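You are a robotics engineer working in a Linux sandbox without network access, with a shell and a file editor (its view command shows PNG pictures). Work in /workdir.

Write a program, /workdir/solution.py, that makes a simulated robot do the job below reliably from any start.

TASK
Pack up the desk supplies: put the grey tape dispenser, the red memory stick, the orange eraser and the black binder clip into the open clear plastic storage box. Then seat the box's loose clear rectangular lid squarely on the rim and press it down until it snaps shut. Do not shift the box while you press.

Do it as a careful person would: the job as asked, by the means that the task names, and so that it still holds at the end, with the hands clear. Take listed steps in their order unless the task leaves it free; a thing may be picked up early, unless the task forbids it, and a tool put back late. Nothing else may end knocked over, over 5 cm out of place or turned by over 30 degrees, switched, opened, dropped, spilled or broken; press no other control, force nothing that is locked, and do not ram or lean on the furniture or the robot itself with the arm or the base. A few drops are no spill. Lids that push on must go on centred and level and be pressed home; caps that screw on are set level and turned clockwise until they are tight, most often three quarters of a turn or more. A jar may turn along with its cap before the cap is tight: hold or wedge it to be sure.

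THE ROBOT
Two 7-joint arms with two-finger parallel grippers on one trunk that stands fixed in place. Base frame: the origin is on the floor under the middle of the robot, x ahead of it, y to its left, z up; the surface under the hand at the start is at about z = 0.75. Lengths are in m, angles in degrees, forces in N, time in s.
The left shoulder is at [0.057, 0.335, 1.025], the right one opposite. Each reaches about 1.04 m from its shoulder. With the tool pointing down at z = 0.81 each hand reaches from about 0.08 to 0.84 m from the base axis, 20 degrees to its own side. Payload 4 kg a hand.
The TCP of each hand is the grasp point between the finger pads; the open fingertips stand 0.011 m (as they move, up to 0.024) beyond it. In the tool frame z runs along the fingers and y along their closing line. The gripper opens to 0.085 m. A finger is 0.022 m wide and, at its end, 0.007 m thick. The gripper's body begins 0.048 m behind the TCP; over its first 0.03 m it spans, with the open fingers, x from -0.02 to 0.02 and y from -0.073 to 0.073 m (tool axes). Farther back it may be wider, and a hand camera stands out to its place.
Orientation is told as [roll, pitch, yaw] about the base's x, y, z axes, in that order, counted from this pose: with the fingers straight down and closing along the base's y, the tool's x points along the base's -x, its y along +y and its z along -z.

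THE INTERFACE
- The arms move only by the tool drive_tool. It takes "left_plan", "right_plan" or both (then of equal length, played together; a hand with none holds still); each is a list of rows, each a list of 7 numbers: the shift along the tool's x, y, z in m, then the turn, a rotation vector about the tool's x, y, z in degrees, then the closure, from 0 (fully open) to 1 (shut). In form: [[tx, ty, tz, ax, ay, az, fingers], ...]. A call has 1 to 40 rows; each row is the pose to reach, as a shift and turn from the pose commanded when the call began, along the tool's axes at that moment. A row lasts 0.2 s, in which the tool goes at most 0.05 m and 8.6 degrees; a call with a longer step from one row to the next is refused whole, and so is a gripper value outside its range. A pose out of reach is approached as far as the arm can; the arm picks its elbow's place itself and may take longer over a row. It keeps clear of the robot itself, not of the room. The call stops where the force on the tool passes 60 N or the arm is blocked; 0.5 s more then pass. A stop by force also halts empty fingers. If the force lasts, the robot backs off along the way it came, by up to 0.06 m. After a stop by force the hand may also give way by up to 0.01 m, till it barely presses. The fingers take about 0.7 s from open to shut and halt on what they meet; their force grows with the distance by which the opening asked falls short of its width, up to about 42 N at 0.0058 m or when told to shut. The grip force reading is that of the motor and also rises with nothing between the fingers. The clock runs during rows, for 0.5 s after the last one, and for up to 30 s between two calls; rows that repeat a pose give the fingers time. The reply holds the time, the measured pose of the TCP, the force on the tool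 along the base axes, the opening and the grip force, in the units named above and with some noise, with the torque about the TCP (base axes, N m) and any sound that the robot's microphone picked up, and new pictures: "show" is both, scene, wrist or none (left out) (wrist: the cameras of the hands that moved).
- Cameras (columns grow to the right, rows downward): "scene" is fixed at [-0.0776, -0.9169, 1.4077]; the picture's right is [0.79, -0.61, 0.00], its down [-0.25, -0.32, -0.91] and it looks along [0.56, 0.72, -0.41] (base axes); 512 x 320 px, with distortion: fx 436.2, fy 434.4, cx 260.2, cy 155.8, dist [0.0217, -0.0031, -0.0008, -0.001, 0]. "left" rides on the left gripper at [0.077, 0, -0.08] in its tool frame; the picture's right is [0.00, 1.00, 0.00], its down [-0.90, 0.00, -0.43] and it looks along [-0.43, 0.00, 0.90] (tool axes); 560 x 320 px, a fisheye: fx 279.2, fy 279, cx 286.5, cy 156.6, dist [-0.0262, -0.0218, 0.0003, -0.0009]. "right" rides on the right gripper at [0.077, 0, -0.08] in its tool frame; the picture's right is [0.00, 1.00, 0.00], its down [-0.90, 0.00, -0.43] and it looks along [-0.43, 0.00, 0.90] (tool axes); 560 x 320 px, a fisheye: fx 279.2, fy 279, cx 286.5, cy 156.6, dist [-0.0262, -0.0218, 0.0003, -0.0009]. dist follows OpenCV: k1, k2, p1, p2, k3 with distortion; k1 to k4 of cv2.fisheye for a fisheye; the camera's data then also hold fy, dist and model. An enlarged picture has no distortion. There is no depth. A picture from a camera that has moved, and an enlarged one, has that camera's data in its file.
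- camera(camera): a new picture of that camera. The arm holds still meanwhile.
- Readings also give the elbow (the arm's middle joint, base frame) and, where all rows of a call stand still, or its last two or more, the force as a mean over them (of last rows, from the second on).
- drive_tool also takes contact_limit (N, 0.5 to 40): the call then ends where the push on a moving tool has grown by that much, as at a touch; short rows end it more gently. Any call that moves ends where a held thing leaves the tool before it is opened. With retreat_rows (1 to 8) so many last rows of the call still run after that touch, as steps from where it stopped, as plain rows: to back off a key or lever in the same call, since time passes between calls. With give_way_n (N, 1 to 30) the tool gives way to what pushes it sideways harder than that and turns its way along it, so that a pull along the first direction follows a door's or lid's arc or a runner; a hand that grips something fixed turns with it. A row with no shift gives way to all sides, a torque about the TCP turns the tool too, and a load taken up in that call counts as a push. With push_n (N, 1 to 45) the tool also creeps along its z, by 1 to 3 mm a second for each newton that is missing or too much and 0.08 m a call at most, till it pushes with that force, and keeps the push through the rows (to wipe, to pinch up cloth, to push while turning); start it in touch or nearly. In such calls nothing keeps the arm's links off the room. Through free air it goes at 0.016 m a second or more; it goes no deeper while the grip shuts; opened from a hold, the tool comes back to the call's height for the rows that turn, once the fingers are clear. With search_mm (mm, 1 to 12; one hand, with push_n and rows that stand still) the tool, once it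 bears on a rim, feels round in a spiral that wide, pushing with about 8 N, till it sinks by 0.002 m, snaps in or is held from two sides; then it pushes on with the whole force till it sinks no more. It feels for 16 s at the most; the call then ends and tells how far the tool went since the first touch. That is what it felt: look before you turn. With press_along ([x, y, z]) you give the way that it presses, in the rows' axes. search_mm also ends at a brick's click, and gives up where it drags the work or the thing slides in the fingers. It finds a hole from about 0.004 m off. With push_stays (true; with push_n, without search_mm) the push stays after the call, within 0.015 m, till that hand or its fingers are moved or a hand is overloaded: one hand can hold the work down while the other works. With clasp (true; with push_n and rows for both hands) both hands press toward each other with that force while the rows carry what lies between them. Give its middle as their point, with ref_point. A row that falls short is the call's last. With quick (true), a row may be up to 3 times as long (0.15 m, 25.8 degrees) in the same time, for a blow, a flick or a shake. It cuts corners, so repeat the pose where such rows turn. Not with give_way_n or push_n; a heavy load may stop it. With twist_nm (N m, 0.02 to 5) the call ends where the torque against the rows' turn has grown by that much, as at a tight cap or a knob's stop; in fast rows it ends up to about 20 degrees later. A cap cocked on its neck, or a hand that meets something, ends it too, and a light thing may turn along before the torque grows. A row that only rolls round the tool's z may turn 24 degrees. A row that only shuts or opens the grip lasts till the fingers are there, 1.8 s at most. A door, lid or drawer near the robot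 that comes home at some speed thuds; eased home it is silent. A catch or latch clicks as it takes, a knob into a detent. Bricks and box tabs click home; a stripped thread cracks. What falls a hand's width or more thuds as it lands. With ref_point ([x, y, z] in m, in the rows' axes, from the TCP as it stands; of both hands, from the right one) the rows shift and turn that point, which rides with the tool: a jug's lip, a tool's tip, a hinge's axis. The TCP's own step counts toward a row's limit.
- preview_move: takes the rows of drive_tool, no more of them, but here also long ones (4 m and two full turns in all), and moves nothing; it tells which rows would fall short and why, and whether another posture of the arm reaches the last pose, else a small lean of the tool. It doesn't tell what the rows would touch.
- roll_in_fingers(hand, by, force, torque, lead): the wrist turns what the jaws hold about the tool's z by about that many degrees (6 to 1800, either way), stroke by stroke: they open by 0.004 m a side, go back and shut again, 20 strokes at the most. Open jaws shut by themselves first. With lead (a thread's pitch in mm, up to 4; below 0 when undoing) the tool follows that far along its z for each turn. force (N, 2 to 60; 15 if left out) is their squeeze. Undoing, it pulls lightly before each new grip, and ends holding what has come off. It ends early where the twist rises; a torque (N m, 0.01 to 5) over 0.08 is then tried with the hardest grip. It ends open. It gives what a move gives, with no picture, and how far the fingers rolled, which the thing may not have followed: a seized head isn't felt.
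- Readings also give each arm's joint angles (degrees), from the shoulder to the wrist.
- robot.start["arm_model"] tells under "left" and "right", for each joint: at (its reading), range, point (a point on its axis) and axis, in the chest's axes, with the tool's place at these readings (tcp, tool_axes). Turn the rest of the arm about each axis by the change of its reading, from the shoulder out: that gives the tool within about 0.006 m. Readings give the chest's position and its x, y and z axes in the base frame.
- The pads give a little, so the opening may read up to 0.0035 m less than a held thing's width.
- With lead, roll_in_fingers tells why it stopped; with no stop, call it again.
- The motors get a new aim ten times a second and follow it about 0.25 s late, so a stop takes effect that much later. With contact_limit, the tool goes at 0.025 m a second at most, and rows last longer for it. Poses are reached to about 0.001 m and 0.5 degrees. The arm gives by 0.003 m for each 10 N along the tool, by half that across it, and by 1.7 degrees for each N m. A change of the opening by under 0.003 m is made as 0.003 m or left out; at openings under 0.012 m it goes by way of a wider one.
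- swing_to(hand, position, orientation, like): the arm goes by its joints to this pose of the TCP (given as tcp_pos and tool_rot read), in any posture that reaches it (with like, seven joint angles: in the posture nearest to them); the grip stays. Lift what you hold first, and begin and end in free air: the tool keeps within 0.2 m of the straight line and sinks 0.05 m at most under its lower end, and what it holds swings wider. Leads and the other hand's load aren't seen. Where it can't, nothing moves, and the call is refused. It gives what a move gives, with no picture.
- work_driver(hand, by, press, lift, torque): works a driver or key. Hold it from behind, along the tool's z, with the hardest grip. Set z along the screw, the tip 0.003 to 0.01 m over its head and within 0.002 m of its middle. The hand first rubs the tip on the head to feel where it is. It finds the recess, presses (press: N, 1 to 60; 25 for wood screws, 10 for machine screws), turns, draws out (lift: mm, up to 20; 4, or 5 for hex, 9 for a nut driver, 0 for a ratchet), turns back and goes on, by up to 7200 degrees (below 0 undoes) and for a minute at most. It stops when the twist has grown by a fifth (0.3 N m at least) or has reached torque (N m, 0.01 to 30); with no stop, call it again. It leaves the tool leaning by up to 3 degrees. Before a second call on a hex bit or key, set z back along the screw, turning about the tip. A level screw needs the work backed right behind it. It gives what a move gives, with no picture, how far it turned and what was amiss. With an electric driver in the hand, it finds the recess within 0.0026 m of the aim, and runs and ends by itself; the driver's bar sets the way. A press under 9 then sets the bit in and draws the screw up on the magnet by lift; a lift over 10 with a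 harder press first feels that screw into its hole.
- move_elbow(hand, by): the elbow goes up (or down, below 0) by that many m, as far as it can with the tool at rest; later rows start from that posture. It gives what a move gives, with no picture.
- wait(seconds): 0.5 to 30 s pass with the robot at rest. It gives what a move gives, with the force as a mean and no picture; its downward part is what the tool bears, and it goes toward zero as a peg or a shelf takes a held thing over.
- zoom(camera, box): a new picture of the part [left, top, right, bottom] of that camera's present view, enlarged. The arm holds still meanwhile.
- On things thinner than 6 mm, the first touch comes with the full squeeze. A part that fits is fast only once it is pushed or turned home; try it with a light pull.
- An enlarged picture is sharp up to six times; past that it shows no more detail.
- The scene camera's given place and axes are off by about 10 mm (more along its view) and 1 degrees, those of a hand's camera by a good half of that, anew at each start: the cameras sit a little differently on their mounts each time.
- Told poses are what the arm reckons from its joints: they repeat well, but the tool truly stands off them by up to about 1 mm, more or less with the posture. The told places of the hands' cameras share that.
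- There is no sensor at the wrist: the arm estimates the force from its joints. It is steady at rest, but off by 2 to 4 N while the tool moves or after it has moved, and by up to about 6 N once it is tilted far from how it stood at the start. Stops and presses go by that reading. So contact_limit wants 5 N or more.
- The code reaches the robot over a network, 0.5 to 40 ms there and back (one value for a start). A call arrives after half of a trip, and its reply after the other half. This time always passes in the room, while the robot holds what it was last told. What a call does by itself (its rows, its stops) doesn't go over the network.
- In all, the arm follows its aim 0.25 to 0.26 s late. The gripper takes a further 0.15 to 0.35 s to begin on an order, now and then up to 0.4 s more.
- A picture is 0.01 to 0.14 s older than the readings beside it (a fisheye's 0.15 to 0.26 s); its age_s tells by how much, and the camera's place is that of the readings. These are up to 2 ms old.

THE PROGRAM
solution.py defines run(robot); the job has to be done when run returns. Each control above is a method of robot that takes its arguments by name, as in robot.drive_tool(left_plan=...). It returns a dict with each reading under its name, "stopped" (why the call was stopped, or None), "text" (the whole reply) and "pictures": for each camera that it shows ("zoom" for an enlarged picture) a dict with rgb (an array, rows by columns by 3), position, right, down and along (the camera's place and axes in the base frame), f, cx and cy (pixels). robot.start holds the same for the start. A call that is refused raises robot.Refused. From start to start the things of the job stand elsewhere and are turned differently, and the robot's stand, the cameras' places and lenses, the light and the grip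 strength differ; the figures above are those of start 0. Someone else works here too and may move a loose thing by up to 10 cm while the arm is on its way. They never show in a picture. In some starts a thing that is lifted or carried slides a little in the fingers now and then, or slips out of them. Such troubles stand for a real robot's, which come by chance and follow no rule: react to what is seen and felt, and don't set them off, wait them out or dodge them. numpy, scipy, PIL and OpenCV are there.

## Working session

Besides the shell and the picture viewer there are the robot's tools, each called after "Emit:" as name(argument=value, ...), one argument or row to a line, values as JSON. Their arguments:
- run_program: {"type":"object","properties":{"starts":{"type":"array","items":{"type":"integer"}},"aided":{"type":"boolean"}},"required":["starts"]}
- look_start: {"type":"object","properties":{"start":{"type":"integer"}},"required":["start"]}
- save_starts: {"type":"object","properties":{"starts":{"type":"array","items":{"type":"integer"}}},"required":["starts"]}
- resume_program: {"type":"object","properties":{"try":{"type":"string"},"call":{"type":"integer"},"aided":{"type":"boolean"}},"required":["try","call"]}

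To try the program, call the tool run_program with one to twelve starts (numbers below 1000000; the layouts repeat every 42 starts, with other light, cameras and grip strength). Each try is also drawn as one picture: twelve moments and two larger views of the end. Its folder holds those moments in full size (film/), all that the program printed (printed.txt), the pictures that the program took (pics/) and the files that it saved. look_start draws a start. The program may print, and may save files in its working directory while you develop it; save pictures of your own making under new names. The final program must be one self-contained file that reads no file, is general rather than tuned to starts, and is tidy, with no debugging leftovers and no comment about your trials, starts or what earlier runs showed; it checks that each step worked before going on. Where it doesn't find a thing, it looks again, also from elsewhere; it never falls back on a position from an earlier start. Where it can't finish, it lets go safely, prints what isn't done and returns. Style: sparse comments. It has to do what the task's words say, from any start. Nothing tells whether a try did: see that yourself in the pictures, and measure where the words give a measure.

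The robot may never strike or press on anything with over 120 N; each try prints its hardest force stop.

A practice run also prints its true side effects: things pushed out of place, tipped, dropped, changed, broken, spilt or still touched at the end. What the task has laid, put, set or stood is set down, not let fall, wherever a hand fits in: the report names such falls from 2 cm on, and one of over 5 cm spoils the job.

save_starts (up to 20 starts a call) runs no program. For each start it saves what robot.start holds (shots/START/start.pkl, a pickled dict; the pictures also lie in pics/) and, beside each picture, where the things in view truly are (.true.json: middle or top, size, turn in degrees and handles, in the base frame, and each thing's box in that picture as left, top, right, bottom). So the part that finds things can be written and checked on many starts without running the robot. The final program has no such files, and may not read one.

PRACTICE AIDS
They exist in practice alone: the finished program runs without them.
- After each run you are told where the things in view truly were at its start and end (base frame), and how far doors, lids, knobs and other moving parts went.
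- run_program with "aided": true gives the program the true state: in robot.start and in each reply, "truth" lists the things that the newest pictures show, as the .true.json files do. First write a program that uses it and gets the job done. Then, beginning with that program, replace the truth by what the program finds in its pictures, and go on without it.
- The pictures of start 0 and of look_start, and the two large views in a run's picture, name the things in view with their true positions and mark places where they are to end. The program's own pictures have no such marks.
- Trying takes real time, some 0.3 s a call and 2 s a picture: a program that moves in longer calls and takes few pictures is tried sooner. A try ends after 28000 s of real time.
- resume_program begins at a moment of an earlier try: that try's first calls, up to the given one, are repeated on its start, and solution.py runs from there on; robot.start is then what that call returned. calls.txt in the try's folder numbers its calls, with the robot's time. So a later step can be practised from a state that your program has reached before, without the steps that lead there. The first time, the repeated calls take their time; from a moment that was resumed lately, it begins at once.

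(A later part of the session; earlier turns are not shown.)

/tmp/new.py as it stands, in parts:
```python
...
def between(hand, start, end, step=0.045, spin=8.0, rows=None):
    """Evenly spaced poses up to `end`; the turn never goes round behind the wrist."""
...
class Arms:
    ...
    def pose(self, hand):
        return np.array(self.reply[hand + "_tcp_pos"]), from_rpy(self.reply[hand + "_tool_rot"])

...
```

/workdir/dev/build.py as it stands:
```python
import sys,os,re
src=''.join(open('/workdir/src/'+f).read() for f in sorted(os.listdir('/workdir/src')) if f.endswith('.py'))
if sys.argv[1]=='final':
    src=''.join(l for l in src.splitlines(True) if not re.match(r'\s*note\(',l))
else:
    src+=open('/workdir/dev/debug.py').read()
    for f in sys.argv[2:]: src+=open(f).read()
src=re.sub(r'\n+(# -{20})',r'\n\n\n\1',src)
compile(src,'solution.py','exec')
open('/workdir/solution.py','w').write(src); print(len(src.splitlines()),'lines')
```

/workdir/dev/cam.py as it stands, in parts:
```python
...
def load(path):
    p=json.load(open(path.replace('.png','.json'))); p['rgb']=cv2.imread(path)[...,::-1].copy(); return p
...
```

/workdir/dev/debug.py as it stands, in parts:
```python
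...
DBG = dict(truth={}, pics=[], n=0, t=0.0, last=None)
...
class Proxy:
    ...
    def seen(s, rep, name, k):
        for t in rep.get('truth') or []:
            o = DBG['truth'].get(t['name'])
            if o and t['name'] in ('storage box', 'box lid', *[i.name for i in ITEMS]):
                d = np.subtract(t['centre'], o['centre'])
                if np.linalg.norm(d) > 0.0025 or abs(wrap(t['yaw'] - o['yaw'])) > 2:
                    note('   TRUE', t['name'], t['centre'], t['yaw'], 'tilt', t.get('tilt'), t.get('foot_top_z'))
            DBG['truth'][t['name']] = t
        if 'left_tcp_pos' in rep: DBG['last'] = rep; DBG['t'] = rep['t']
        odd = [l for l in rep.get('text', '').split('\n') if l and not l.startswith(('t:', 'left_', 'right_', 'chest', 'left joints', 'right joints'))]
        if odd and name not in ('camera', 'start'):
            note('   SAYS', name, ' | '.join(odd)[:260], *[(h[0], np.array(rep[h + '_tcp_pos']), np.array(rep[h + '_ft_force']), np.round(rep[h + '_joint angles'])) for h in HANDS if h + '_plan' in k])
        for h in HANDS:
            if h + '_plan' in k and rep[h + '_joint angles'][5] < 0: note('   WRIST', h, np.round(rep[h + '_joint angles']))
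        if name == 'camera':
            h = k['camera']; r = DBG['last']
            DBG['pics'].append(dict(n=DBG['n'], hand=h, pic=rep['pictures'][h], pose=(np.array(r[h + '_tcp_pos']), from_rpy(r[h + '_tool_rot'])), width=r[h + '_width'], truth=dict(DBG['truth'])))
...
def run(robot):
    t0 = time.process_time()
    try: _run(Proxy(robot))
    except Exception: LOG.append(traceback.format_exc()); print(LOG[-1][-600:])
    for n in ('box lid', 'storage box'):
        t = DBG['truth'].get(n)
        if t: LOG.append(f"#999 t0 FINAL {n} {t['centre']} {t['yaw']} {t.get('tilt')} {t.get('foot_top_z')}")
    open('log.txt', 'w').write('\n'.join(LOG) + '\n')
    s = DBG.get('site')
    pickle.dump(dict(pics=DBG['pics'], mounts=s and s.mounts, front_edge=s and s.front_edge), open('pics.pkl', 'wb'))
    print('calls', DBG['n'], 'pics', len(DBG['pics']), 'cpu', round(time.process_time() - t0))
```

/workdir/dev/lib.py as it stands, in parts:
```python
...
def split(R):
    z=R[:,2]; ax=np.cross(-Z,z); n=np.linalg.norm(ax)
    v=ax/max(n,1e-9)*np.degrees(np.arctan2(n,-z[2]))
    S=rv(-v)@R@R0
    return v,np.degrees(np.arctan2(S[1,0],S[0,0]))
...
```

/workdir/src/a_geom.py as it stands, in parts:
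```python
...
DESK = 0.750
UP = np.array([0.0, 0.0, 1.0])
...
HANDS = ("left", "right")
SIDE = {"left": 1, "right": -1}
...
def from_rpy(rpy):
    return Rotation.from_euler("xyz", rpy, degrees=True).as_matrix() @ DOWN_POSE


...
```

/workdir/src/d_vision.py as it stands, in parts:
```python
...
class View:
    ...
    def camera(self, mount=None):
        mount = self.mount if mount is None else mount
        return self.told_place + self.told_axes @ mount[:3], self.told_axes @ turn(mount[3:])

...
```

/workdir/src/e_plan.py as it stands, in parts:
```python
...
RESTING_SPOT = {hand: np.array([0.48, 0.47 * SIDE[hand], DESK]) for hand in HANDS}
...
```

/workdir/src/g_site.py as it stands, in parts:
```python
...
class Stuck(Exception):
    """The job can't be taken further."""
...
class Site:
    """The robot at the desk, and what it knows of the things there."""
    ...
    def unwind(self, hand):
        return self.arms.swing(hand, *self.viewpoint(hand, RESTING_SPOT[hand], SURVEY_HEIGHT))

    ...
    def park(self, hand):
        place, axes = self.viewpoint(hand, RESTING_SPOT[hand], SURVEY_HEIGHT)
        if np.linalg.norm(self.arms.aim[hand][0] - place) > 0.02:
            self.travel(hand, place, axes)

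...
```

```bash
cd /workdir; cat src/d_vision.py | sed -n 1,175p
```

```text
# ---------------------------------------------------------------- seeing

class View:
    """A hand camera's picture; `mount` (shift, then turn) corrects the camera's told place."""

    def __init__(self, picture, mount, hidden=()):
        self.picture, self.mount, self.hidden = picture, np.array(mount), hidden
        self.told_axes = np.array([picture["right"], picture["down"], picture["along"]], float).T
        self.told_place = np.array(picture["position"], float)
        self.focal = np.array([picture["f"], picture.get("fy", picture["f"])])
        self.middle = np.array([picture["cx"], picture["cy"]])
        self.angles = np.linspace(0, 1.25, 2000)
        self.radii = self.angles * (1 + sum(k * self.angles ** (2 * i + 2) for i, k in enumerate(picture["dist"])))
        rgb = np.asarray(picture["rgb"])
        rows, columns = np.indices(rgb.shape[:2])
        blind = (np.hypot(columns - self.middle[0], rows - self.middle[1]) > 0.93 * self.focal[0]).astype(np.uint8)
        for part in hidden:
            ahead = part[(part - self.told_place) @ self.told_axes[:, 2] > 0.02]
            if len(ahead) > 2:
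                cv2.fillConvexPoly(blind, cv2.convexHull(self.project(ahead).astype(np.int32)), 1)
        margin = 9 if self.mount.any() else 31
        blind = cv2.dilate(blind, np.ones((margin, margin), np.uint8)) > 0
        self.colour = np.log(rgb.astype(np.float32) + 6)
        self.colour -= self.desk_colour(self.colour[~blind])
        self.colour[blind] = np.nan

    @staticmethod
    def desk_colour(pixels):
        light = pixels[pixels[:, 1] > np.percentile(pixels[:, 1], 80) - 0.5]
        warmth = light[:, 0] - light[:, 2]
        low, high = np.percentile(warmth, (45, 90))
        return np.median(light[(warmth >= low) & (warmth <= high)], 0)

    def without(self, thing):
        return View(self.picture, self.mount, [*self.hidden, thing.shell() @ turn_z(thing.yaw).T + thing.centre])

    def camera(self, mount=None):
        mount = self.mount if mount is None else mount
        return self.told_place + self.told_axes @ mount[:3], self.told_axes @ turn(mount[3:])

    def project(self, points):
        place, axes = self.camera()
        local = (points - place) @ axes
        off = np.hypot(local[..., 0], local[..., 1]) + 1e-12
        radius = np.interp(np.arctan2(off, local[..., 2]), self.angles, self.radii, right=3.0)
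        return local[..., :2] * (radius / off)[..., None] * self.focal + self.middle

    def on_level(self, pixels, z, mount=None):
        place, axes = self.camera(mount)
        flat = (pixels - self.middle) / self.focal
        radius = np.linalg.norm(flat, axis=-1, keepdims=True) + 1e-12
        angle = np.interp(radius, self.radii, self.angles)
        rays = np.concatenate([flat / radius * np.sin(angle), np.cos(angle)], -1) @ axes.T
        return place + rays * ((z - place[2]) / rays[..., 2])[..., None]

    def sample(self, points):
        """Log colours relative to the desk's at a 2-d array of points; NaN where nothing is seen."""
        pixels = self.project(points).astype(np.float32)
        return cv2.remap(self.colour, pixels, None, cv2.INTER_LINEAR, borderValue=(np.nan,) * 3)


def grid(centre, half, step, z, yaw=0.0):
    """Points on a level, indexed [along the yaw, across it]."""
    u, v = (np.arange(-round(h / step), round(h / step) + 1) * step for h in np.broadcast_to(half, 2))
    return point(centre, z) + u[:, None, None] * heading(yaw) + v[None, :, None] * heading(yaw + 90.0)


def plastic(colour):
    """Rises where the bluish clear plastic covers what lies behind it."""
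    return colour[..., 2] - 0.5 * colour[..., 0]


def search_outline(view, shape, centre, half, step=0.005):
    """The pose within `half` of `centre` at which the shape's outline stands out most."""
    border = int(0.16 / step)
    levels = [grid(centre, np.add(half, border * step), step, z) for z in (shape.top, shape.foot)]
    images = [plastic(view.sample(level)) for level in levels]
    inner = levels[0][border:-border, border:-border]
    to_camera = (view.camera()[0] - inner).astype(np.float32)

    def shifted(image, offset):
        i, j = border + np.rint(offset[:2] / step).astype(int)
        return image[i:i + inner.shape[0], j:j + inner.shape[1]]

    best, found = -1.0, None
    for yaw in range(0, 180, 3):
        points, normals = (part @ turn_z(float(yaw)).T for part in shape.outline(0.022))
        score = np.zeros(inner.shape[:2], np.float32)
        for spot, normal in zip(points, normals):
            steps = [shifted(image, spot - (0.006 + inset) * normal) - shifted(image, spot + (0.006 - inset) * normal)
                     for image, inset in zip(images, (0.0, BOX_TAPER * (shape.name == BOX.name)))]
            beyond = to_camera @ normal.astype(np.float32) > spot @ normal
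            score += np.nan_to_num(np.clip(np.where(beyond, steps[1], steps[0]), -0.04, 0.08))
        if score.max() > best:
            best, found = score.max(), shape.at(inner.reshape(-1, 3)[score.argmax()], yaw)
    return found


def outline_edges(view, thing, swell, reach):
    """Pixels and heights of the edge found within `reach` of the swollen outline, and how many were sought."""
    points, normals = (part @ turn_z(thing.yaw).T for part in thing.outline(0.007))
    points += point(thing.xy, thing.top)
    count = len(points)
    beyond = ((view.camera()[0] - points) * normals).sum(1) > -0.005
    if thing.name == BOX.name:
        points, normals = points[~beyond], normals[~beyond]
    else:
        points[:, 2] -= np.where(beyond, thing.size[2], 0.001)
    pixel = (view.camera()[0][2] - thing.top) / view.focal[0]
    offsets = swell + np.arange(-reach - 3 * pixel, reach + 3 * pixel, pixel / 3)
    lines = points[:, None] + offsets[:, None] * normals[:, None]
    tangents = np.cross(UP, normals)[:, None]
    profiles = np.mean([plastic(view.sample(lines + t * tangents)) for t in np.linspace(-0.003, 0.003, 5)], 0)
    slopes = -ndimage.gaussian_filter1d(profiles, 3.0, axis=1, order=1, mode="nearest", truncate=3.0)[:, 8:-8] * 7.5
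    seen = np.isfinite(slopes).all(1)
    slopes, points, normals = slopes[seen], points[seen], normals[seen]
    peak = slopes.argmax(1)
    inner = np.clip(peak, 1, slopes.shape[1] - 2)
    before, top, after = (slopes[np.arange(len(peak)), inner + k] for k in (-1, 0, 1))
    clear = (peak == inner) & (top > 0.025)
    shift = offsets[8 + inner] + pixel / 3 * 0.5 * (after - before) / np.maximum(2 * top - before - after, 1e-9)
    edge = (points + shift[:, None] * normals)[clear]
    return view.project(edge), edge[:, 2], count


def fit_outline(views, thing, calibrate=False):
    """Refines the thing's pose on its edges in the views, and if asked the camera's mount as well.

    Returns the thing and the share of its outline that was found where it should be."""
    swell = 0.0
    for reach in (0.016, 0.008, 0.004, 0.003):
        edges = [outline_edges(view, thing, swell / 1000, reach) for view in views]
        if sum(len(heights) for _, heights, _ in edges) < 20:
            return thing, 0.0
        mount = views[0].mount

        def misfit(values):
            trial = thing.at(values[:2] / 1000, values[2])
            trial_mount = np.append(values[4:7] / 1000, values[7:]) if calibrate else None
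            gaps = [trial.outside(view.on_level(pixels, heights, trial_mount)) * 1000 - values[3]
                    for view, (pixels, heights, _) in zip(views, edges)]
            return np.concatenate(gaps + [values[3:] * (0.5, 0.1, 0.1, 0.1, 1, 1, 1)[:len(values) - 3]])

        start = [*thing.xy * 1000, thing.yaw, swell] + ([*mount[:3] * 1000, *mount[3:]] if calibrate else [])
        fit = least_squares(misfit, start, loss="cauchy", f_scale=reach * 150, x_scale="jac", max_nfev=30)
        thing, swell = thing.at(fit.x[:2] / 1000, fit.x[2]), fit.x[3]
        for view in views if calibrate else ():
            view.mount = np.append(fit.x[4:7] / 1000, fit.x[7:])
    return thing, float((abs(fit.fun) < 1.0).sum() / sum(count for _, _, count in edges))


def redness(colour):
    return colour[..., 0] - colour[..., 1]


def yellowness(colour):
    return colour[..., 1] - colour[..., 2]


def desk_like(colour):
    return (abs(redness(colour)) < 0.12) & (abs(yellowness(colour) + 0.01) < 0.12) & (colour[..., 1] > -0.65)


def patch_masks(kind, colour, step):
    """Masks that may hold the small item's telling patch of colour."""
    red, yellow, light = redness(colour), yellowness(colour), colour[..., 1]
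    if kind.name == STICK.name:
        return [(red > level) & (yellow < 0.08) for level in (0.5, 0.32)]
    if kind.name == ERASER.name:
        return [(red > level) & (yellow > 0.1) for level in (0.33, 0.22)]
    around = cv2.morphologyEx(np.nan_to_num(light, nan=-3), cv2.MORPH_CLOSE, np.ones((int(0.045 / step),) * 2, np.uint8))
    return [(light < around - level) & (red < 0.2) for level in (0.95, 0.75, 0.55)]
```

```bash
cd /workdir; cat > dev/x_short.py <<'E'

_locate_lid = Site.locate_lid
def _ll(self):
    DBG['ll'] = DBG.get('ll', 0) + 1
    if DBG['ll'] > 2: raise Stuck('short')
    _locate_lid(self)
Site.locate_lid = _ll
E
python dev/build.py dev dev/x_short.py
```

```text
1733 lines
```

Emit:
run_program(
  starts=[798291],
  aided=true,
)

```text
start 798291: the program ran to its end; ended at 415 s after 181 calls; force stops 0; side effects: none; picture: runs/058_start798291/film.png
truly, at the start (base frame, m): tape dispenser middle [0.556, -0.242, 0.786], turned 118.0 degrees; storage box middle [0.758, -0.05, 0.801], turned 113.0 degrees; memory stick middle [0.694, 0.293, 0.755], turned 83.0 degrees; eraser middle [0.501, -0.092, 0.756], turned 48.0 degrees; binder clip middle [0.526, 0.261, 0.758], turned 82.0 degrees
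truly, at the end (base frame, m): tape dispenser middle [0.713, -0.044, 0.79], turned 114.0 degrees; storage box middle [0.758, -0.049, 0.801], turned 114.0 degrees; memory stick middle [0.787, -0.03, 0.759], turned 171.0 degrees; eraser middle [0.818, -0.094, 0.76], turned 118.0 degrees; binder clip middle [0.781, -0.007, 0.766], turned 93.0 degrees
truly, parts that move: stapler arm turns from -22 (shut) to 0 (open) degrees: -22 at the start, -22 to -22 on the way, -22 at the end; clip box lid turns from 0 (shut) to 150 (open) degrees: -0 at the start, -0 to -0 on the way, -0 at the end; clear report folder cover flap turns from 0 (shut) to 180 (open) degrees: -0 at the start, -0 to -0 on the way, -0 at the end; left cable flap turns from 0 (shut) to 100 (open) degrees: -0 at the start, -0 to -0 on the way, -0 at the end
The box is packed and shut.
calls 181 pics 40 cpu 25
```

```bash
cd /workdir; cat > dev/x_show.py <<'E'

def run(robot):
    r=robot.start
    print(r['text'][:900])
    for cam in ('scene','left','right'):
        rep=robot.camera(camera=cam)
        for t in rep.get('truth') or []:
            if t['name'] in ('box lid','storage box'): print(cam,t['name'],t['centre'],t['yaw'],t.get('tilt'),t.get('foot_top_z'))
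E
python dev/build.py dev dev/x_show.py; grep -n "clasp\|lid plan\|TRUE box lid" runs/058_start798291/log.txt | cut -c1-220
```

```text
1734 lines
76:#118 t265 lid plan 0.0133 ([0.695 0.275] 89.94 0.7500 None)
80:#124 t276    TRUE box lid [0.697, 0.276, 0.755] -90 tilt 0 [0.75, 0.76]
83:#131 t292 lid plan 0.0197 ([0.758 -0.0501] 113.7 0.8460 ((0 0.2360 0.0000 0) {'left': np.float64(6.0), 'right': np.float64(27.0)}))
85:#136 t310 clasp 0.0076 [0.4 5.9 -0.6] [-0.6 -3.7 0] <lid 0.696,0.275,90 err -0.8,-0.9,-1.0>
86:#137 t310    TRUE box lid [0.697, 0.276, 0.886] -90 tilt 0 [0.88, 0.892]
87:#137 t312 clasp 0.0074 [0.6 4.6 -1.2] [-1 -3.4 -2.2] <lid 0.696,0.275,90 err -0.8,-0.9,0.0>
88:#138 t312    TRUE box lid [0.76, -0.05, 0.885] -67 tilt 1 [0.877, 0.893]
89:#138 t318 clasp 0.0076 [-0.7 7.9 0.2] [0.8 -3.2 -1] <lid 0.758,-0.050,114 err -1.9,-0.1,0.7>
90:#139 t318    TRUE box lid [0.76, -0.05, 0.862] -67 tilt 2 [0.853, 0.871]
91:#139 t320 clasp 0.0079 [-2.7 6.9 0.6] [3.3 -3.7 0.1] <lid 0.758,-0.050,114 err -1.9,-0.1,0.7>
92:#140 t320    TRUE box lid [0.76, -0.05, 0.857] -67 tilt 1 [0.849, 0.864]
93:#140 t322 clasp 0.0082 [-1.7 7.1 3.1] [3.3 -2.4 2] <lid 0.758,-0.050,114 err -1.9,-0.1,0.7>
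94:#141 t322    TRUE box lid [0.759, -0.049, 0.854] -67 tilt 2 [0.847, 0.862]
108:#163 t370    TRUE box lid [0.759, -0.048, 0.853] -67 tilt 3 [0.844, 0.862]
110:#164 t372    TRUE box lid [0.757, -0.05, 0.851] -66 tilt 0 [0.846, 0.856]
```

Emit:
resume_program(
  try="057_start798291",
  call=156,
  aided=true,
)

```text
start 798291: the program ran to its end; ended at 361 s after 3 calls; force stops 0; side effects: none; picture: runs/059_start798291/film.png
truly, at the start (base frame, m): tape dispenser middle [0.556, -0.242, 0.786], turned 118.0 degrees; storage box middle [0.758, -0.05, 0.801], turned 113.0 degrees; memory stick middle [0.694, 0.293, 0.755], turned 83.0 degrees; eraser middle [0.501, -0.092, 0.756], turned 48.0 degrees; binder clip middle [0.526, 0.261, 0.758], turned 82.0 degrees
truly, at the end (base frame, m): tape dispenser middle [0.712, -0.05, 0.79], turned -68.0 degrees; storage box middle [0.753, -0.051, 0.801], turned 113.0 degrees; memory stick middle [0.783, -0.038, 0.759], turned 24.0 degrees; eraser middle [0.763, 0.007, 0.76], turned 22.0 degrees; binder clip middle [0.808, -0.089, 0.762], turned 121.0 degrees; box lid middle [0.742, 0.028, 0.853], turned -73.0 degrees; torn wrapper middle [0.966, -0.015, 0.757], its own corners [[0.928, -0.04, 0.751], [0.995, -0.04, 0.767], [1.004, 0.01, 0.753], [0.935, 0.013, 0.77]], 89% lying open; tissue pack middle [1.072, -0.052, 0.783]; stapler arm middle [1.041, 0.058, 0.795], turned to -22.0 degrees (shut -22.0, open 0.0); stapler middle [1.042, 0.06, 0.763], turned -104.0 degrees; file rack middle [0.943, -0.414, 0.891], turned -86.0 degrees; sheet of paper middle [1.145, -0.155, 0.75], its own corners [[1.035, -0.089, 0.75], [1.045, -0.236, 0.75], [1.255, -0.222, 0.75], [1.245, -0.074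, 0.75]], 100% lying open
truly, parts that move: stapler arm turns from -22 (shut) to 0 (open) degrees: -22 at the start, -22 to -22 on the way, -22 at the end; clip box lid turns from 0 (shut) to 150 (open) degrees: -0 at the start, -0 to -0 on the way, -0 at the end; clear report folder cover flap turns from 0 (shut) to 180 (open) degrees: -0 at the start, -0 to -0 on the way, -0 at the end; left cable flap turns from 0 (shut) to 100 (open) degrees: -0 at the start, -0 to -0 on the way, -0 at the end
t: 360.7
left_tcp_pos: [0.7077, 0.1523, 0.9057]
left_tool_rot: [3.0, 0.0, -72.4]
left_ft_force: [0.2, 1.9, 0.0]
left_moment: [-0.28, 0.19, 0.08]
left_width: 0.0
left_grasp_force: 25.7
left_joint angles: [175.3, -73.4, 91.7, 44.7, 79.6, 98.9, -148.2]
left_elbow: [0.461, 0.351, 1.151]
left hand out of reach, approached as far as the arm can: row 18 (row 18: joint 1 at its end (1 is at the shoulder); short by 0.014 m and 1.0 degrees)
right_tcp_pos: [0.7743, -0.1011, 0.9066]
right_tool_rot: [27.0, -0.1, -72.0]
right_ft_force: [-0.3, 0.5, -0.7]
right_moment: [-0.18, 0.12, 0.18]
right_width: 0.0
right_grasp_force: 27.9
right_joint angles: [-1.9, 57.8, -48.8, 61.7, 54.1, 51.9, 61.1]
right_elbow: [0.4129, -0.3499, 1.2529]
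left joints allow a turn about the tool's z of: [320.0, -20.0]
right joints allow a turn about the tool's z of: [290.0, -120.0]
chest position: [-0.0001, -0.0001, 1.0248]
chest
scene storage box [0.753, -0.051, 0.801] 113.0 0 [0.75, 0.852]
scene box lid [0.742, 0.028, 0.853] -73.0 3 [0.843, 0.863]
left storage box [0.753, -0.051, 0.801] 113.0 0 [0.75, 0.852]
left box lid [0.742, 0.028, 0.853] -73.0 3 [0.843, 0.863]
right storage box [0.753, -0.051, 0.801] 113.0 0 [0.75, 0.852]
right box lid [0.742, 0.028, 0.853] -73.0 3 [0.843, 0.863]
```

```bash
cd /workdir; python - <<'E'
s=open('dev/debug.py').read()
s=s.replace("""        if name == 'camera':
            h = k['camera']""","""        if 'left_tcp_pos' in rep and name != 'camera':
            DBG.setdefault('joints', []).append((DBG['n'], name, *[(np.array(rep[h + '_tcp_pos']), np.array(rep[h + '_tool_rot']), np.array(rep[h + '_joint angles'])) for h in HANDS]))
        if name == 'camera':
            h = k['camera']""")
s=s.replace("pickle.dump(dict(pics=DBG['pics'],","pickle.dump(DBG.get('joints'), open('joints.pkl', 'wb'))\n    pickle.dump(dict(pics=DBG['pics'],")
open('dev/debug.py','w').write(s)
E
python dev/build.py dev dev/x_short.py
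python - <<'E'
import pickle,glob
s=pickle.load(open(glob.glob('/workdir/shots/*/start.pkl')[0],'rb'))
m=s['arm_model']
for h in ('left','right'):
    print(h)
    for k,v in m[h].items():
        if isinstance(v,list) and isinstance(v[0],dict):
            for j in v: print('  ',j)
        else: print(k,v)
E
grep -h "SAYS" runs/0[45]*/log.txt | grep -i "joint" | grep -i "at its end\|out of reach" | cut -c1-330 | head -20
```

```text
1736 lines
left
at [-0.56, 17.25, -35.68, 81.68, 10.0, 84.21, 144.93]
range [[-175.0, 175.0], [-126.0, 126.0], [-175.0, 175.0], [2.0, 145.0], [-175.0, 175.0], [-117.0, 117.0], [-175.0, 175.0]]
point [[0.06, 0.33, -0.1284], [0.0599, 0.3354, 0.0], [0.1223, 0.3424, 0.2009], [0.1812, 0.3378, 0.4029], [0.3478, 0.2139, 0.3831], [0.4341, 0.1535, 0.3725], [0.4341, 0.1532, 0.2051]]
axis [[0.0, 0.0, -1.0], [-0.0098, 1.0, 0.0], [0.2966, 0.0029, 0.955], [0.549, 0.8177, -0.173], [0.8161, -0.5691, -0.1002], [0.572, 0.8203, -0.0003], [0.0004, -0.0006, -1.0]]
slides [False, False, False, False, False, False, False]
tcp [0.4341, 0.1532, 0.063]
tool_axes [[-1.0, -0.0032, -0.0004], [-0.0032, 1.0, -0.0006], [0.0004, -0.0006, -1.0]]
right
at [-1.61, 19.28, -39.88, 81.64, 12.3, 83.44, 141.94]
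range [[-175.0, 175.0], [-126.0, 126.0], [-175.0, 175.0], [2.0, 145.0], [-175.0, 175.0], [-117.0, 117.0], [-175.0, 175.0]]
point [[0.06, -0.33, -0.1284], [0.0599, -0.3354, 0.0], [0.1291, -0.3437, 0.1986], [0.1948, -0.3407, 0.3985], [0.3542, -0.208, 0.3762], [0.4369, -0.143, 0.3642], [0.4369, -0.1427, 0.1967]]
axis [[0.0, 0.0, 1.0], [0.0281, 0.9996, 0.0], [-0.3301, 0.0093, -0.9439], [-0.5833, 0.7842, 0.2117], [-0.7823, -0.6126, 0.1134], [-0.6165, 0.7873, 0.0], [-0.0007, -0.0006, 1.0]]
slides [False, False, False, False, False, False, False]
tcp [0.437, -0.1426, 0.0547]
tool_axes [[-1.0, 0.0, -0.0007], [0.0, 1.0, 0.0006], [0.0007, 0.0006, -1.0]]
```

Emit:
run_program(
  starts=[798291,365168],
  aided=true,
)

```text
start 798291: the program ran to its end; ended at 345 s after 152 calls; force stops 0; side effects: none; picture: runs/060_start798291/film.png
truly, at the start (base frame, m): tape dispenser middle [0.556, -0.242, 0.786], turned 118.0 degrees; storage box middle [0.758, -0.05, 0.801], turned 113.0 degrees; memory stick middle [0.694, 0.293, 0.755], turned 83.0 degrees; eraser middle [0.501, -0.092, 0.756], turned 48.0 degrees; binder clip middle [0.526, 0.261, 0.758], turned 82.0 degrees
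truly, at the end (base frame, m): tape dispenser middle [0.715, -0.045, 0.79], turned 115.0 degrees; storage box middle [0.758, -0.05, 0.801], turned 114.0 degrees; memory stick middle [0.814, -0.108, 0.759], turned -151.0 degrees; eraser middle [0.797, -0.037, 0.76], turned 114.0 degrees; binder clip middle [0.79, -0.015, 0.775], turned 114.0 degrees
truly, parts that move: stapler arm turns from -22 (shut) to 0 (open) degrees: -22 at the start, -22 to -22 on the way, -22 at the end; clip box lid turns from 0 (shut) to 150 (open) degrees: -0 at the start, -0 to -0 on the way, -0 at the end; clear report folder cover flap turns from 0 (shut) to 180 (open) degrees: -0 at the start, -0 to -0 on the way, -0 at the end; left cable flap turns from 0 (shut) to 100 (open) degrees: -0 at the start, -0 to -0 on the way, -0 at the end
The box is packed and shut.
calls 152 pics 40 cpu 22

start 365168: the program ran to its end; ended at 354 s after 158 calls; force stops 0; side effects: none; picture: runs/060_start365168/film.png
truly, at the start (base frame, m): tape dispenser middle [0.557, -0.336, 0.786], turned -30.0 degrees; storage box middle [0.752, 0.008, 0.801], turned 2.0 degrees; memory stick middle [0.517, 0.24, 0.755], turned -85.0 degrees; eraser middle [0.564, -0.133, 0.756], turned -128.0 degrees; binder clip middle [0.575, 0.313, 0.758], turned -72.0 degrees
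truly, at the end (base frame, m): tape dispenser middle [0.733, -0.031, 0.79], turned 1.0 degrees; storage box middle [0.752, 0.007, 0.801], turned 2.0 degrees; memory stick middle [0.826, 0.034, 0.759], turned -103.0 degrees; eraser middle [0.767, 0.04, 0.76], turned -87.0 degrees; binder clip middle [0.731, 0.036, 0.762], turned 2.0 degrees; box lid middle [0.595, 0.3, 0.755], turned -120.0 degrees
truly, parts that move: stapler arm turns from -22 (shut) to 0 (open) degrees: -22 at the start, -22 to -22 on the way, -22 at the end; clip box lid turns from 0 (shut) to 150 (open) degrees: -0 at the start, -0 to -0 on the way, -0 at the end; clear report folder cover flap turns from 0 (shut) to 180 (open) degrees: -0 at the start, -0 to -0 on the way, -0 at the end; left cable flap turns from 0 (shut) to 100 (open) degrees: -0 at the start, -0 to -0 on the way, -0 at the end
Stopped: short
Not done: close the box
calls 158 pics 47 cpu 24
```

```bash
cd /workdir; cat > dev/jt.py <<'E'
import pickle,sys,numpy as np
J=pickle.load(open(f'runs/{sys.argv[1]}/joints.pkl','rb'))
h=int(sys.argv[2]); last=None
for n,name,*hs in J:
    p,r,q=hs[h]
    if last is None or abs(q-last).max()>12:
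        print(n,name[:5],p.round(2),r.round().astype(int),q.round().astype(int)); last=q
E
python dev/jt.py 060_start798291 0
```

```text
0 start [0.41 0.2  1.14] [0 0 0] [ -2  10 -27  80   4  92 156]
1 swing [0.45 0.46 1.11] [   0   26 -163] [-30  -4 -10 105  -2  54   3]
3 drive [0.53 0.26 1.1 ] [  0  25 171] [-13   5 -24  96   3  54  -2]
5 drive [0.73 0.25 1.11] [  0  26 173] [ -3  33 -19  57  13  65  -6]
7 drive [0.8  0.25 0.94] [ -6  28 108] [-16  61 -42  41  12  68  66]
9 drive [0.79 0.22 1.  ] [  0  25 171] [  2  46 -16  52  14  58  -7]
11 drive [0.79 0.19 0.94] [   6   29 -127] [ 25  56  11  44  18  67 -77]
13 drive [0.81 0.22 0.89] [  0  19 171] [  3  57 -16  48  17  57  -7]
15 drive [0.44 0.46 1.1 ] [   0   26 -162] [-26  -5  -6 106  -2  53   3]
45 drive [0.75 0.   0.96] [  0  21 117] [ 14  62 -31  26  14  77  37]
47 drive [0.75 0.   0.84] [  0  21 117] [ 11  67 -29  41  15  59  37]
53 drive [ 0.7  -0.02  0.97] [ -3  17 113] [ 16  55 -30  40  17  73  33]
54 drive [0.45 0.46 1.11] [   0   25 -162] [-23  -4  -3 105  -1  54   2]
60 drive [0.66 0.29 0.91] [  0  26 176] [ -4  32 -11  97  14  26 -12]
62 drive [0.69 0.28 0.9 ] [ 3  3 83] [ -8  58 -35  46  26  85  81]
65 drive [0.69 0.28 0.78] [ 3  3 83] [-10  66 -34  54  30  70  79]
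69 drive [0.69 0.28 0.91] [ 2  3 83] [ -8  58 -36  46  26  84  81]
70 drive [ 0.81 -0.09  0.91] [  31   11 -150] [ 22  66 -16  29   5  54 -53]
75 drive [0.45 0.46 1.11] [   0   25 -162] [-23  -4  -4 105  -1  54   2]
96 drive [0.5  0.26 0.91] [  0  22 171] [ -5  17 -16 121  14  21 -13]
98 drive [0.54 0.26 0.9 ] [  0  -4 170] [  0  36 -14  85   9  65  -6]
101 drive [0.54 0.26 0.78] [  0  -5 170] [  2  47 -11  92  11  47  -8]
105 drive [0.54 0.26 0.9 ] [  0  -5 170] [  0  36 -13  85   8  65  -5]
106 drive [0.75 0.   0.92] [  12   14 -158] [ 25  59  -2  37   4  66 -47]
108 drive [ 0.79 -0.01  0.8 ] [  12   14 -159] [ 26  72  -2  29   4  60 -47]
110 drive [0.75 0.   0.92] [  12   14 -159] [ 26  59  -2  37   4  66 -47]
111 drive [0.45 0.46 1.1 ] [   0   26 -162] [ -9  -5   9 106   1  54   0]
117 drive [0.78 0.22 0.93] [  0  26 171] [ 7 46 -3 64  3 44 -1]
119 drive [0.83 0.22 0.89] [  0  18 171] [ 8 61 -2 37  2 64  0]
122 drive [0.83 0.22 0.77] [  0  18 172] [ 8 68 -2 44  2 50 -1]
124 drive [0.7  0.27 0.77] [  0  18 172] [ 2 51 -3 84  3 27  2]
125 drive [0.7  0.27 0.89] [  0  18 172] [ 2 41 -4 78  2 43  2]
126 drive [0.45 0.46 1.11] [   0   25 -162] [-11  -5   7 105   1  54   0]
130 drive [0.66 0.28 0.92] [  0  26 175] [ 2 31 -3 95  2 29 -1]
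132 drive [0.7  0.42 0.91] [  3   0 -90] [  0  51  21  54 -18  75 -73]
135 drive [0.7  0.42 0.78] [  3   0 -90] [  0  59  19  62 -20  59 -70]
137 drive [0.7  0.4  0.91] [  3   0 -90] [  2  51  21  54 -17  74 -74]
138 drive [0.71 0.07 0.91] [  3   1 -66] [  29   64   27   27  -21   90 -131]
143 drive [0.45 0.46 1.1 ] [   0   26 -162] [ 10  -6  26 106   4  53  -3]
```

```bash
cd /workdir; cat > dev/x_prev.py <<'E'

def run(robot):
    site=Site(robot); arms=site.arms
    def J(tag): print(tag,[np.round(arms.reply[h+'_joint angles']).astype(int).tolist() for h in HANDS],[arms.pose(h)[0].round(3).tolist() for h in HANDS])
    J('start')
    for h in HANDS: arms.closure[h]=1.0
    ends={'left':(np.array([0.705,0.07,0.906]),from_rpy([3,0,-67])),'right':(np.array([0.80,-0.17,0.906]),from_rpy([27,0,-67]))}
    for rows in (1,20):
        t=time.time()
        rep=robot.preview_move(**{h+'_plan':arms.rows(h,between(h,arms.aim[h],ends[h],rows=rows)) for h in HANDS})
        print({k:v for k,v in rep.items() if k!='pictures'},time.time()-t)
    rep=robot.preview_move(**{h+'_plan':arms.rows(h,[(arms.aim[h][0]+0.1*UP,arms.aim[h][1])]) for h in HANDS})
    print(rep['text'])
    for spot in ((0.55,0.58),):
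        for h in HANDS:
            RESTING_SPOT[h]=np.array([spot[0],spot[1]*SIDE[h],DESK])
        site.park('right'); J('park r')
        site.park('left'); J('park l')
        print(site.unwind('left')); J('unwound')
        print(site.unwind('right')); J('unwound')
E
python dev/build.py dev dev/x_prev.py
```

```text
1749 lines
```

Emit:
resume_program(
  try="057_start798291",
  call=152,
  aided=true,
)

```text
start 798291: the program ran to its end; ended at 361 s after 7 calls; force stops 0; side effects: none; picture: runs/061_start798291/film.png
truly, at the start (base frame, m): tape dispenser middle [0.556, -0.242, 0.786], turned 118.0 degrees; storage box middle [0.758, -0.05, 0.801], turned 113.0 degrees; memory stick middle [0.694, 0.293, 0.755], turned 83.0 degrees; eraser middle [0.501, -0.092, 0.756], turned 48.0 degrees; binder clip middle [0.526, 0.261, 0.758], turned 82.0 degrees
truly, at the end (base frame, m): tape dispenser middle [0.712, -0.05, 0.79], turned -68.0 degrees; storage box middle [0.753, -0.051, 0.801], turned 113.0 degrees; memory stick middle [0.783, -0.038, 0.759], turned 24.0 degrees; eraser middle [0.763, 0.007, 0.76], turned 22.0 degrees; binder clip middle [0.808, -0.089, 0.762], turned 121.0 degrees; clear report folder cover flap middle [0.643, -0.676, 0.754], turned to -0.0 degrees (shut 0.0, open 180.0); report folder middle [0.643, -0.677, 0.753], turned 90.0 degrees; display headset middle [0.795, 0.584, 0.792], turned -60.0 degrees; display book cover flap middle [0.666, -0.813, 0.768], turned to -0.0 degrees (shut 0.0, open 180.0)
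truly, parts that move: stapler arm turns from -22 (shut) to 0 (open) degrees: -22 at the start, -22 to -22 on the way, -22 at the end; clip box lid turns from 0 (shut) to 150 (open) degrees: -0 at the start, -0 to -0 on the way, -0 at the end; clear report folder cover flap turns from 0 (shut) to 180 (open) degrees: -0 at the start, -0 to -0 on the way, -0 at the end; display book cover flap turns from 0 (shut) to 180 (open) degrees: -0 at the start, -0 to -0 on the way, -0 at the end
no clear posture reaches the last pose from here; it does with the tool turned by [-14.0, -6.0, -1.0] degrees about the base axes)', 'truth': [{'name': 'tape dispenser', 'centre': [0.712, -0.05, 0.79], 'size': [0.15, 0.058, 0.072], 'yaw': -68.0, 'tilt': 0, 'foot_top_z': [0.754, 0.826]}, {'name': 'storage box', 'centre': [0.753, -0.051, 0.801], 'size': [0.228, 0.154, 0.102], 'yaw': 113.0, 'tilt': 0, 'foot_top_z': [0.75, 0.852]}, {'name': 'memory stick', 'centre': [0.783, -0.038, 0.759], 'size': [0.065, 0.019, 0.011], 'yaw': 24.0, 'tilt': 0, 'foot_top_z': [0.754, 0.765]}, {'name': 'eraser', 'centre': [0.763, 0.007, 0.76], 'size': [0.062, 0.022, 0.012], 'yaw': 22.0, 'tilt': 0, 'foot_top_z': [0.754, 0.766]}, {'name': 'binder clip', 'centre': [0.808, -0.089, 0.762], 'size': [0.032, 0.053, 0.017], 'yaw': 121.0, 'tilt': 0, 'foot_top_z': [0.754, 0.771]}, {'name': 'box lid', 'centre': [0.696, 0.274, 0.755], 'size': [0.236, 0.162, 0.01], 'yaw': -90.0, 'tilt': 0, 'foot_top_z': [0.75, 0.76]}, {'name': 'display headset', 'centre': [0.795, 0.584, 0.792], 'size': [0.295, 0.2, 0.085], 'yaw': -60.0, 'tilt': 0, 'foot_top_z': [0.75, 0.835]}, {'name': 'torn wrapper', 'centre': [0.966, -0.015, 0.757], 'corners': [[1.004, 0.01, 0.753], [0.935, 0.013, 0.77], [0.928, -0.04, 0.751], [0.995, -0.04, 0.767]], 'top_z':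 0.771, 'own_corners': [[0.928, -0.04, 0.751], [0.995, -0.04, 0.767], [1.004, 0.01, 0.753], [0.935, 0.013, 0.77]], 'lies_open': 0.89}, {'name': 'stapler arm', 'centre': [1.041, 0.058, 0.795], 'handles': [[1.05, 0.091, 0.82]], 'moves': 'turns', 'axis': [-0.97, 0.24, 0.0], 'pivot': [1.03, 0.011, 0.77], 'now': -22.0, 'shut_open': [-22.0, 0.0]}, {'name': 'stapler', 'centre': [1.042, 0.06, 0.763], 'size': [0.124, 0.032, 0.026], 'yaw': -104.0, 'tilt': 0, 'foot_top_z': [0.75, 0.776]}, {'name': 'tissue pack', 'centre': [1.072, -0.052, 0.783], 'corners': [[1.114, -0.075, 0.771], [1.075, -0.004, 0.793], [1.03, -0.03, 0.791], [1.071, -0.1, 0.781]], 'top_z': 0.824}]} 0.7317471504211426
every row is in reach
park r [[156, -54, 142, 55, 31, 76, -96], [-48, 11, -25, 90, 7, 55, -5]] [[0.7, 0.414, 0.907], [0.517, -0.565, 1.105]]
park l [[98, -18, 110, 92, 26, 58, -20], [-47, 11, -25, 90, 7, 54, -5]] [[0.519, 0.563, 1.105], [0.518, -0.565, 1.104]]
True
unwound [[-14, 10, 16, 91, -5, 54, 5], [-47, 11, -25, 90, 7, 54, -5]] [[0.519, 0.564, 1.104], [0.518, -0.565, 1.104]]
True
unwound [[-14, 10, 16, 91, -5, 54, 5], [-17, 10, 12, 91, -4, 54, 4]] [[0.519, 0.564, 1.105], [0.518, -0.564, 1.104]]
```

```bash
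cd /workdir; sed -E "s/'truth': \[.*\]\}//" runs/061_start798291/printed.txt | cut -c1-1200 | head -8
```

```text
start [[156, -54, 142, 55, 31, 76, -96], [33, 64, -37, 39, 56, 69, 29]] [[0.7, 0.414, 0.907], [0.692, 0.13, 0.904]]
{'stopped': None, 'text': 'left hand would fall short: row 1 (row 1: joint 1 at its end (1 is at the shoulder); short by 0.08 m and 5.0 degrees; no clear posture reaches the last pose from here; it does with the tool turned by [-14.0, -6.0, -1.0] degrees about the base axes)', 'left hand would fall short': 'row 1 (row 1: joint 1 at its end (1 is at the shoulder); short by 0.08 m and 5.0 degrees; no clear posture reaches the last pose from here; it does with the tool turned by [-14.0, -6.0, -1.0] degrees about the base axes)',  0.6408538818359375
{'stopped': None, 'text': 'left hand would fall short: row 16, 17, 18, 19, 20 (row 16: joint 1 at its end (1 is at the shoulder); short by 0.011 m and 1.0 degrees; no clear posture reaches the last pose from here; it does with the tool turned by [-14.0, -6.0, -1.0] degrees about the base axes)', 'left hand would fall short': 'row 16, 17, 18, 19, 20 (row 16: joint 1 at its end (1 is at the shoulder); short by 0.011 m and 1.0 degrees; no clear posture reaches the last pose from here; it does with the tool turned by [-14.0, -6.0, -1.0] degrees about the base axes)',  0.7317471504211426
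every row is in reach
park r [[156, -54, 142, 55, 31, 76, -96], [-48, 11, -25, 90, 7, 55, -5]] [[0.7, 0.414, 0.907], [0.517, -0.565, 1.105]]
park l [[98, -18, 110, 92, 26, 58, -20], [-47, 11, -25, 90, 7, 54, -5]] [[0.519, 0.563, 1.105], [0.518, -0.565, 1.104]]
True
unwound [[-14, 10, 16, 91, -5, 54, 5], [-47, 11, -25, 90, 7, 54, -5]] [[0.519, 0.564, 1.104], [0.518, -0.565, 1.104]]
```

```bash
cd /workdir; python - <<'E'
import glob,re,numpy as np
v=[]
for f in sorted(glob.glob('runs/0[3-6]*/log.txt')):
    if f.split('/')[1]<'037': continue
    for l in open(f):
        m=re.search(r' clasp (\S+) ',l)
        if m: v.append((float(m[1]),f.split('/')[1],l.strip()[:110]))
a=np.array([x[0] for x in v]); print(len(a),np.percentile(a,[0,1,5,50,95,99,100]))
for x in sorted(v)[:8]+sorted(v)[-10:]: print(x)
E
grep -h "SAYS" runs/0[45]*/log.txt runs/039*/log.txt| grep -i "out of reach" | wc -l; grep -n "RESTING_SPOT\|READY_JOINTS" src/*.py
```

```text
674 [-0.001    -0.000454  0.004825  0.0086    0.0102    0.014908  0.0159  ]
(-0.001, '045_start92', '#53 t413 clasp -0.0010 [0.6 0.5 -0.9] [1.3 2.4 -1.7] <lid 0.715,0.171,-92 err -6.0,-5.0,1.0>')
(-0.0008, '044_start92', '#37 t363 clasp -0.0008 [0.3 -0.1 0.2] [0.5 1.8 -1.6] <lid 0.744,0.202,-92 err -3.0,-1.0,1.0>')
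(-0.0008, '044_start92', '#7 t317 clasp -0.0008 [-0.3 0.1 -1.4] [-0.4 1.8 -1.7] <lid 0.721,0.174,-90 err -3.0,-2.0,1.0>')
(-0.0007, '044_start92', '#18 t333 clasp -0.0007 [-1.3 1.4 6.1] [-1.9 0.6 3] <lid 0.732,0.189,-90 err -3.0,-2.0,1.0>')
(-0.0006, '043_start92', '#257 t583 clasp -0.0006 [0.8 0.5 -0.3] [-0.1 2.7 -3.6] <lid 0.722,0.175,88 err -2.8,-0.6,0.5>')
(-0.0006, '043_start92', '#257 t583 clasp -0.0006 [0.8 0.5 -0.3] [-0.1 2.7 -3.6] <lid 0.722,0.175,88 err -2.8,-0.6,0.5>')
(-0.0006, '044_start92', '#17 t332 clasp -0.0006 [0.1 0.1 -1.1] [0.3 1.5 -2.9] <lid 0.732,0.189,-90 err -2.0,-2.0,1.0>')
(-0.0004, '039_start63', '#138 t319 clasp -0.0004 [-0.1 -1.4 -1.3] [0.3 1.4 -1.7] <lid 0.820,0.170,90 err 1.0,-5.3,-1.2>')
(0.0143, '045_start92', '#29 t365 clasp 0.0143 [6.6 8.8 -0.9] [-6.5 -6 -2.3] <lid 0.717,0.173,-91 err -1.0,-1.0,-1.0>')
(0.0144, '045_start92', '#30 t366 clasp 0.0144 [6.2 9.1 0.4] [-7 -6.6 2.1] <lid 0.717,0.173,-91 err -1.0,-1.0,-1.0>')
(0.0148, '045_start92', '#46 t399 clasp 0.0148 [6.4 9.1 -0.7] [-5.3 -5.6 1.8] <lid 0.716,0.171,-92 err -1.0,-3.0,-1.0>')
(0.0152, '045_start92', '#22 t350 clasp 0.0152 [5.4 9 -0.5] [-6.4 -7.4 1.5] <lid 0.718,0.173,-91 err -1.0,-2.0,-1.0>')
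(0.0152, '045_start92', '#45 t397 clasp 0.0152 [8 9 -0.8] [-5.2 -5.6 -3.2] <lid 0.716,0.171,-92 err -1.0,-3.0,-1.0>')
(0.0153, '045_start92', '#13 t333 clasp 0.0153 [5 8.8 -2] [-4.5 -7 -2.6] <lid 0.719,0.174,-91 err -1.0,-2.0,-1.0>')
(0.0155, '045_start92', '#14 t334 clasp 0.0155 [6.2 6.7 -1.9] [-6.8 -6.9 3.3] <lid 0.719,0.174,-91 err -2.0,-3.0,-1.0>')
(0.0156, '045_start92', '#21 t349 clasp 0.0156 [6.5 9.2 -1.8] [-6.7 -6.4 -4.4] <lid 0.718,0.173,-91 err -1.0,-2.0,-1.0>')
(0.0159, '045_start92', '#37 t381 clasp 0.0159 [6.9 8.5 -1.9] [-5.4 -6.1 -3.2] <lid 0.717,0.172,-91 err -2.0,-2.0,0.0>')
(0.0159, '045_start92', '#38 t383 clasp 0.0159 [6.8 9.9 0.3] [-4.8 -6.7 0.6] <lid 0.717,0.172,-91 err -2.0,-3.0,-1.0>')
0
src/a_geom.py:23:READY_JOINTS = (0, 20, 0, 70, 0, 60, 0)
src/b_motion.py:83:                             orientation=[float(v) for v in to_rpy(axes)], like=list(READY_JOINTS))
src/e_plan.py:16:RESTING_SPOT = {hand: np.array([0.48, 0.47 * SIDE[hand], DESK]) for hand in HANDS}
src/e_plan.py:74:        return viewpoint(hand, target + 0.25 * (RESTING_SPOT[hand] - target), distance + 0.03, facing, points, clutter)
src/g_site.py:77:        return self.arms.swing(hand, *self.viewpoint(hand, RESTING_SPOT[hand], SURVEY_HEIGHT))
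src/g_site.py:83:        place, axes = self.viewpoint(hand, RESTING_SPOT[hand], SURVEY_HEIGHT)
```

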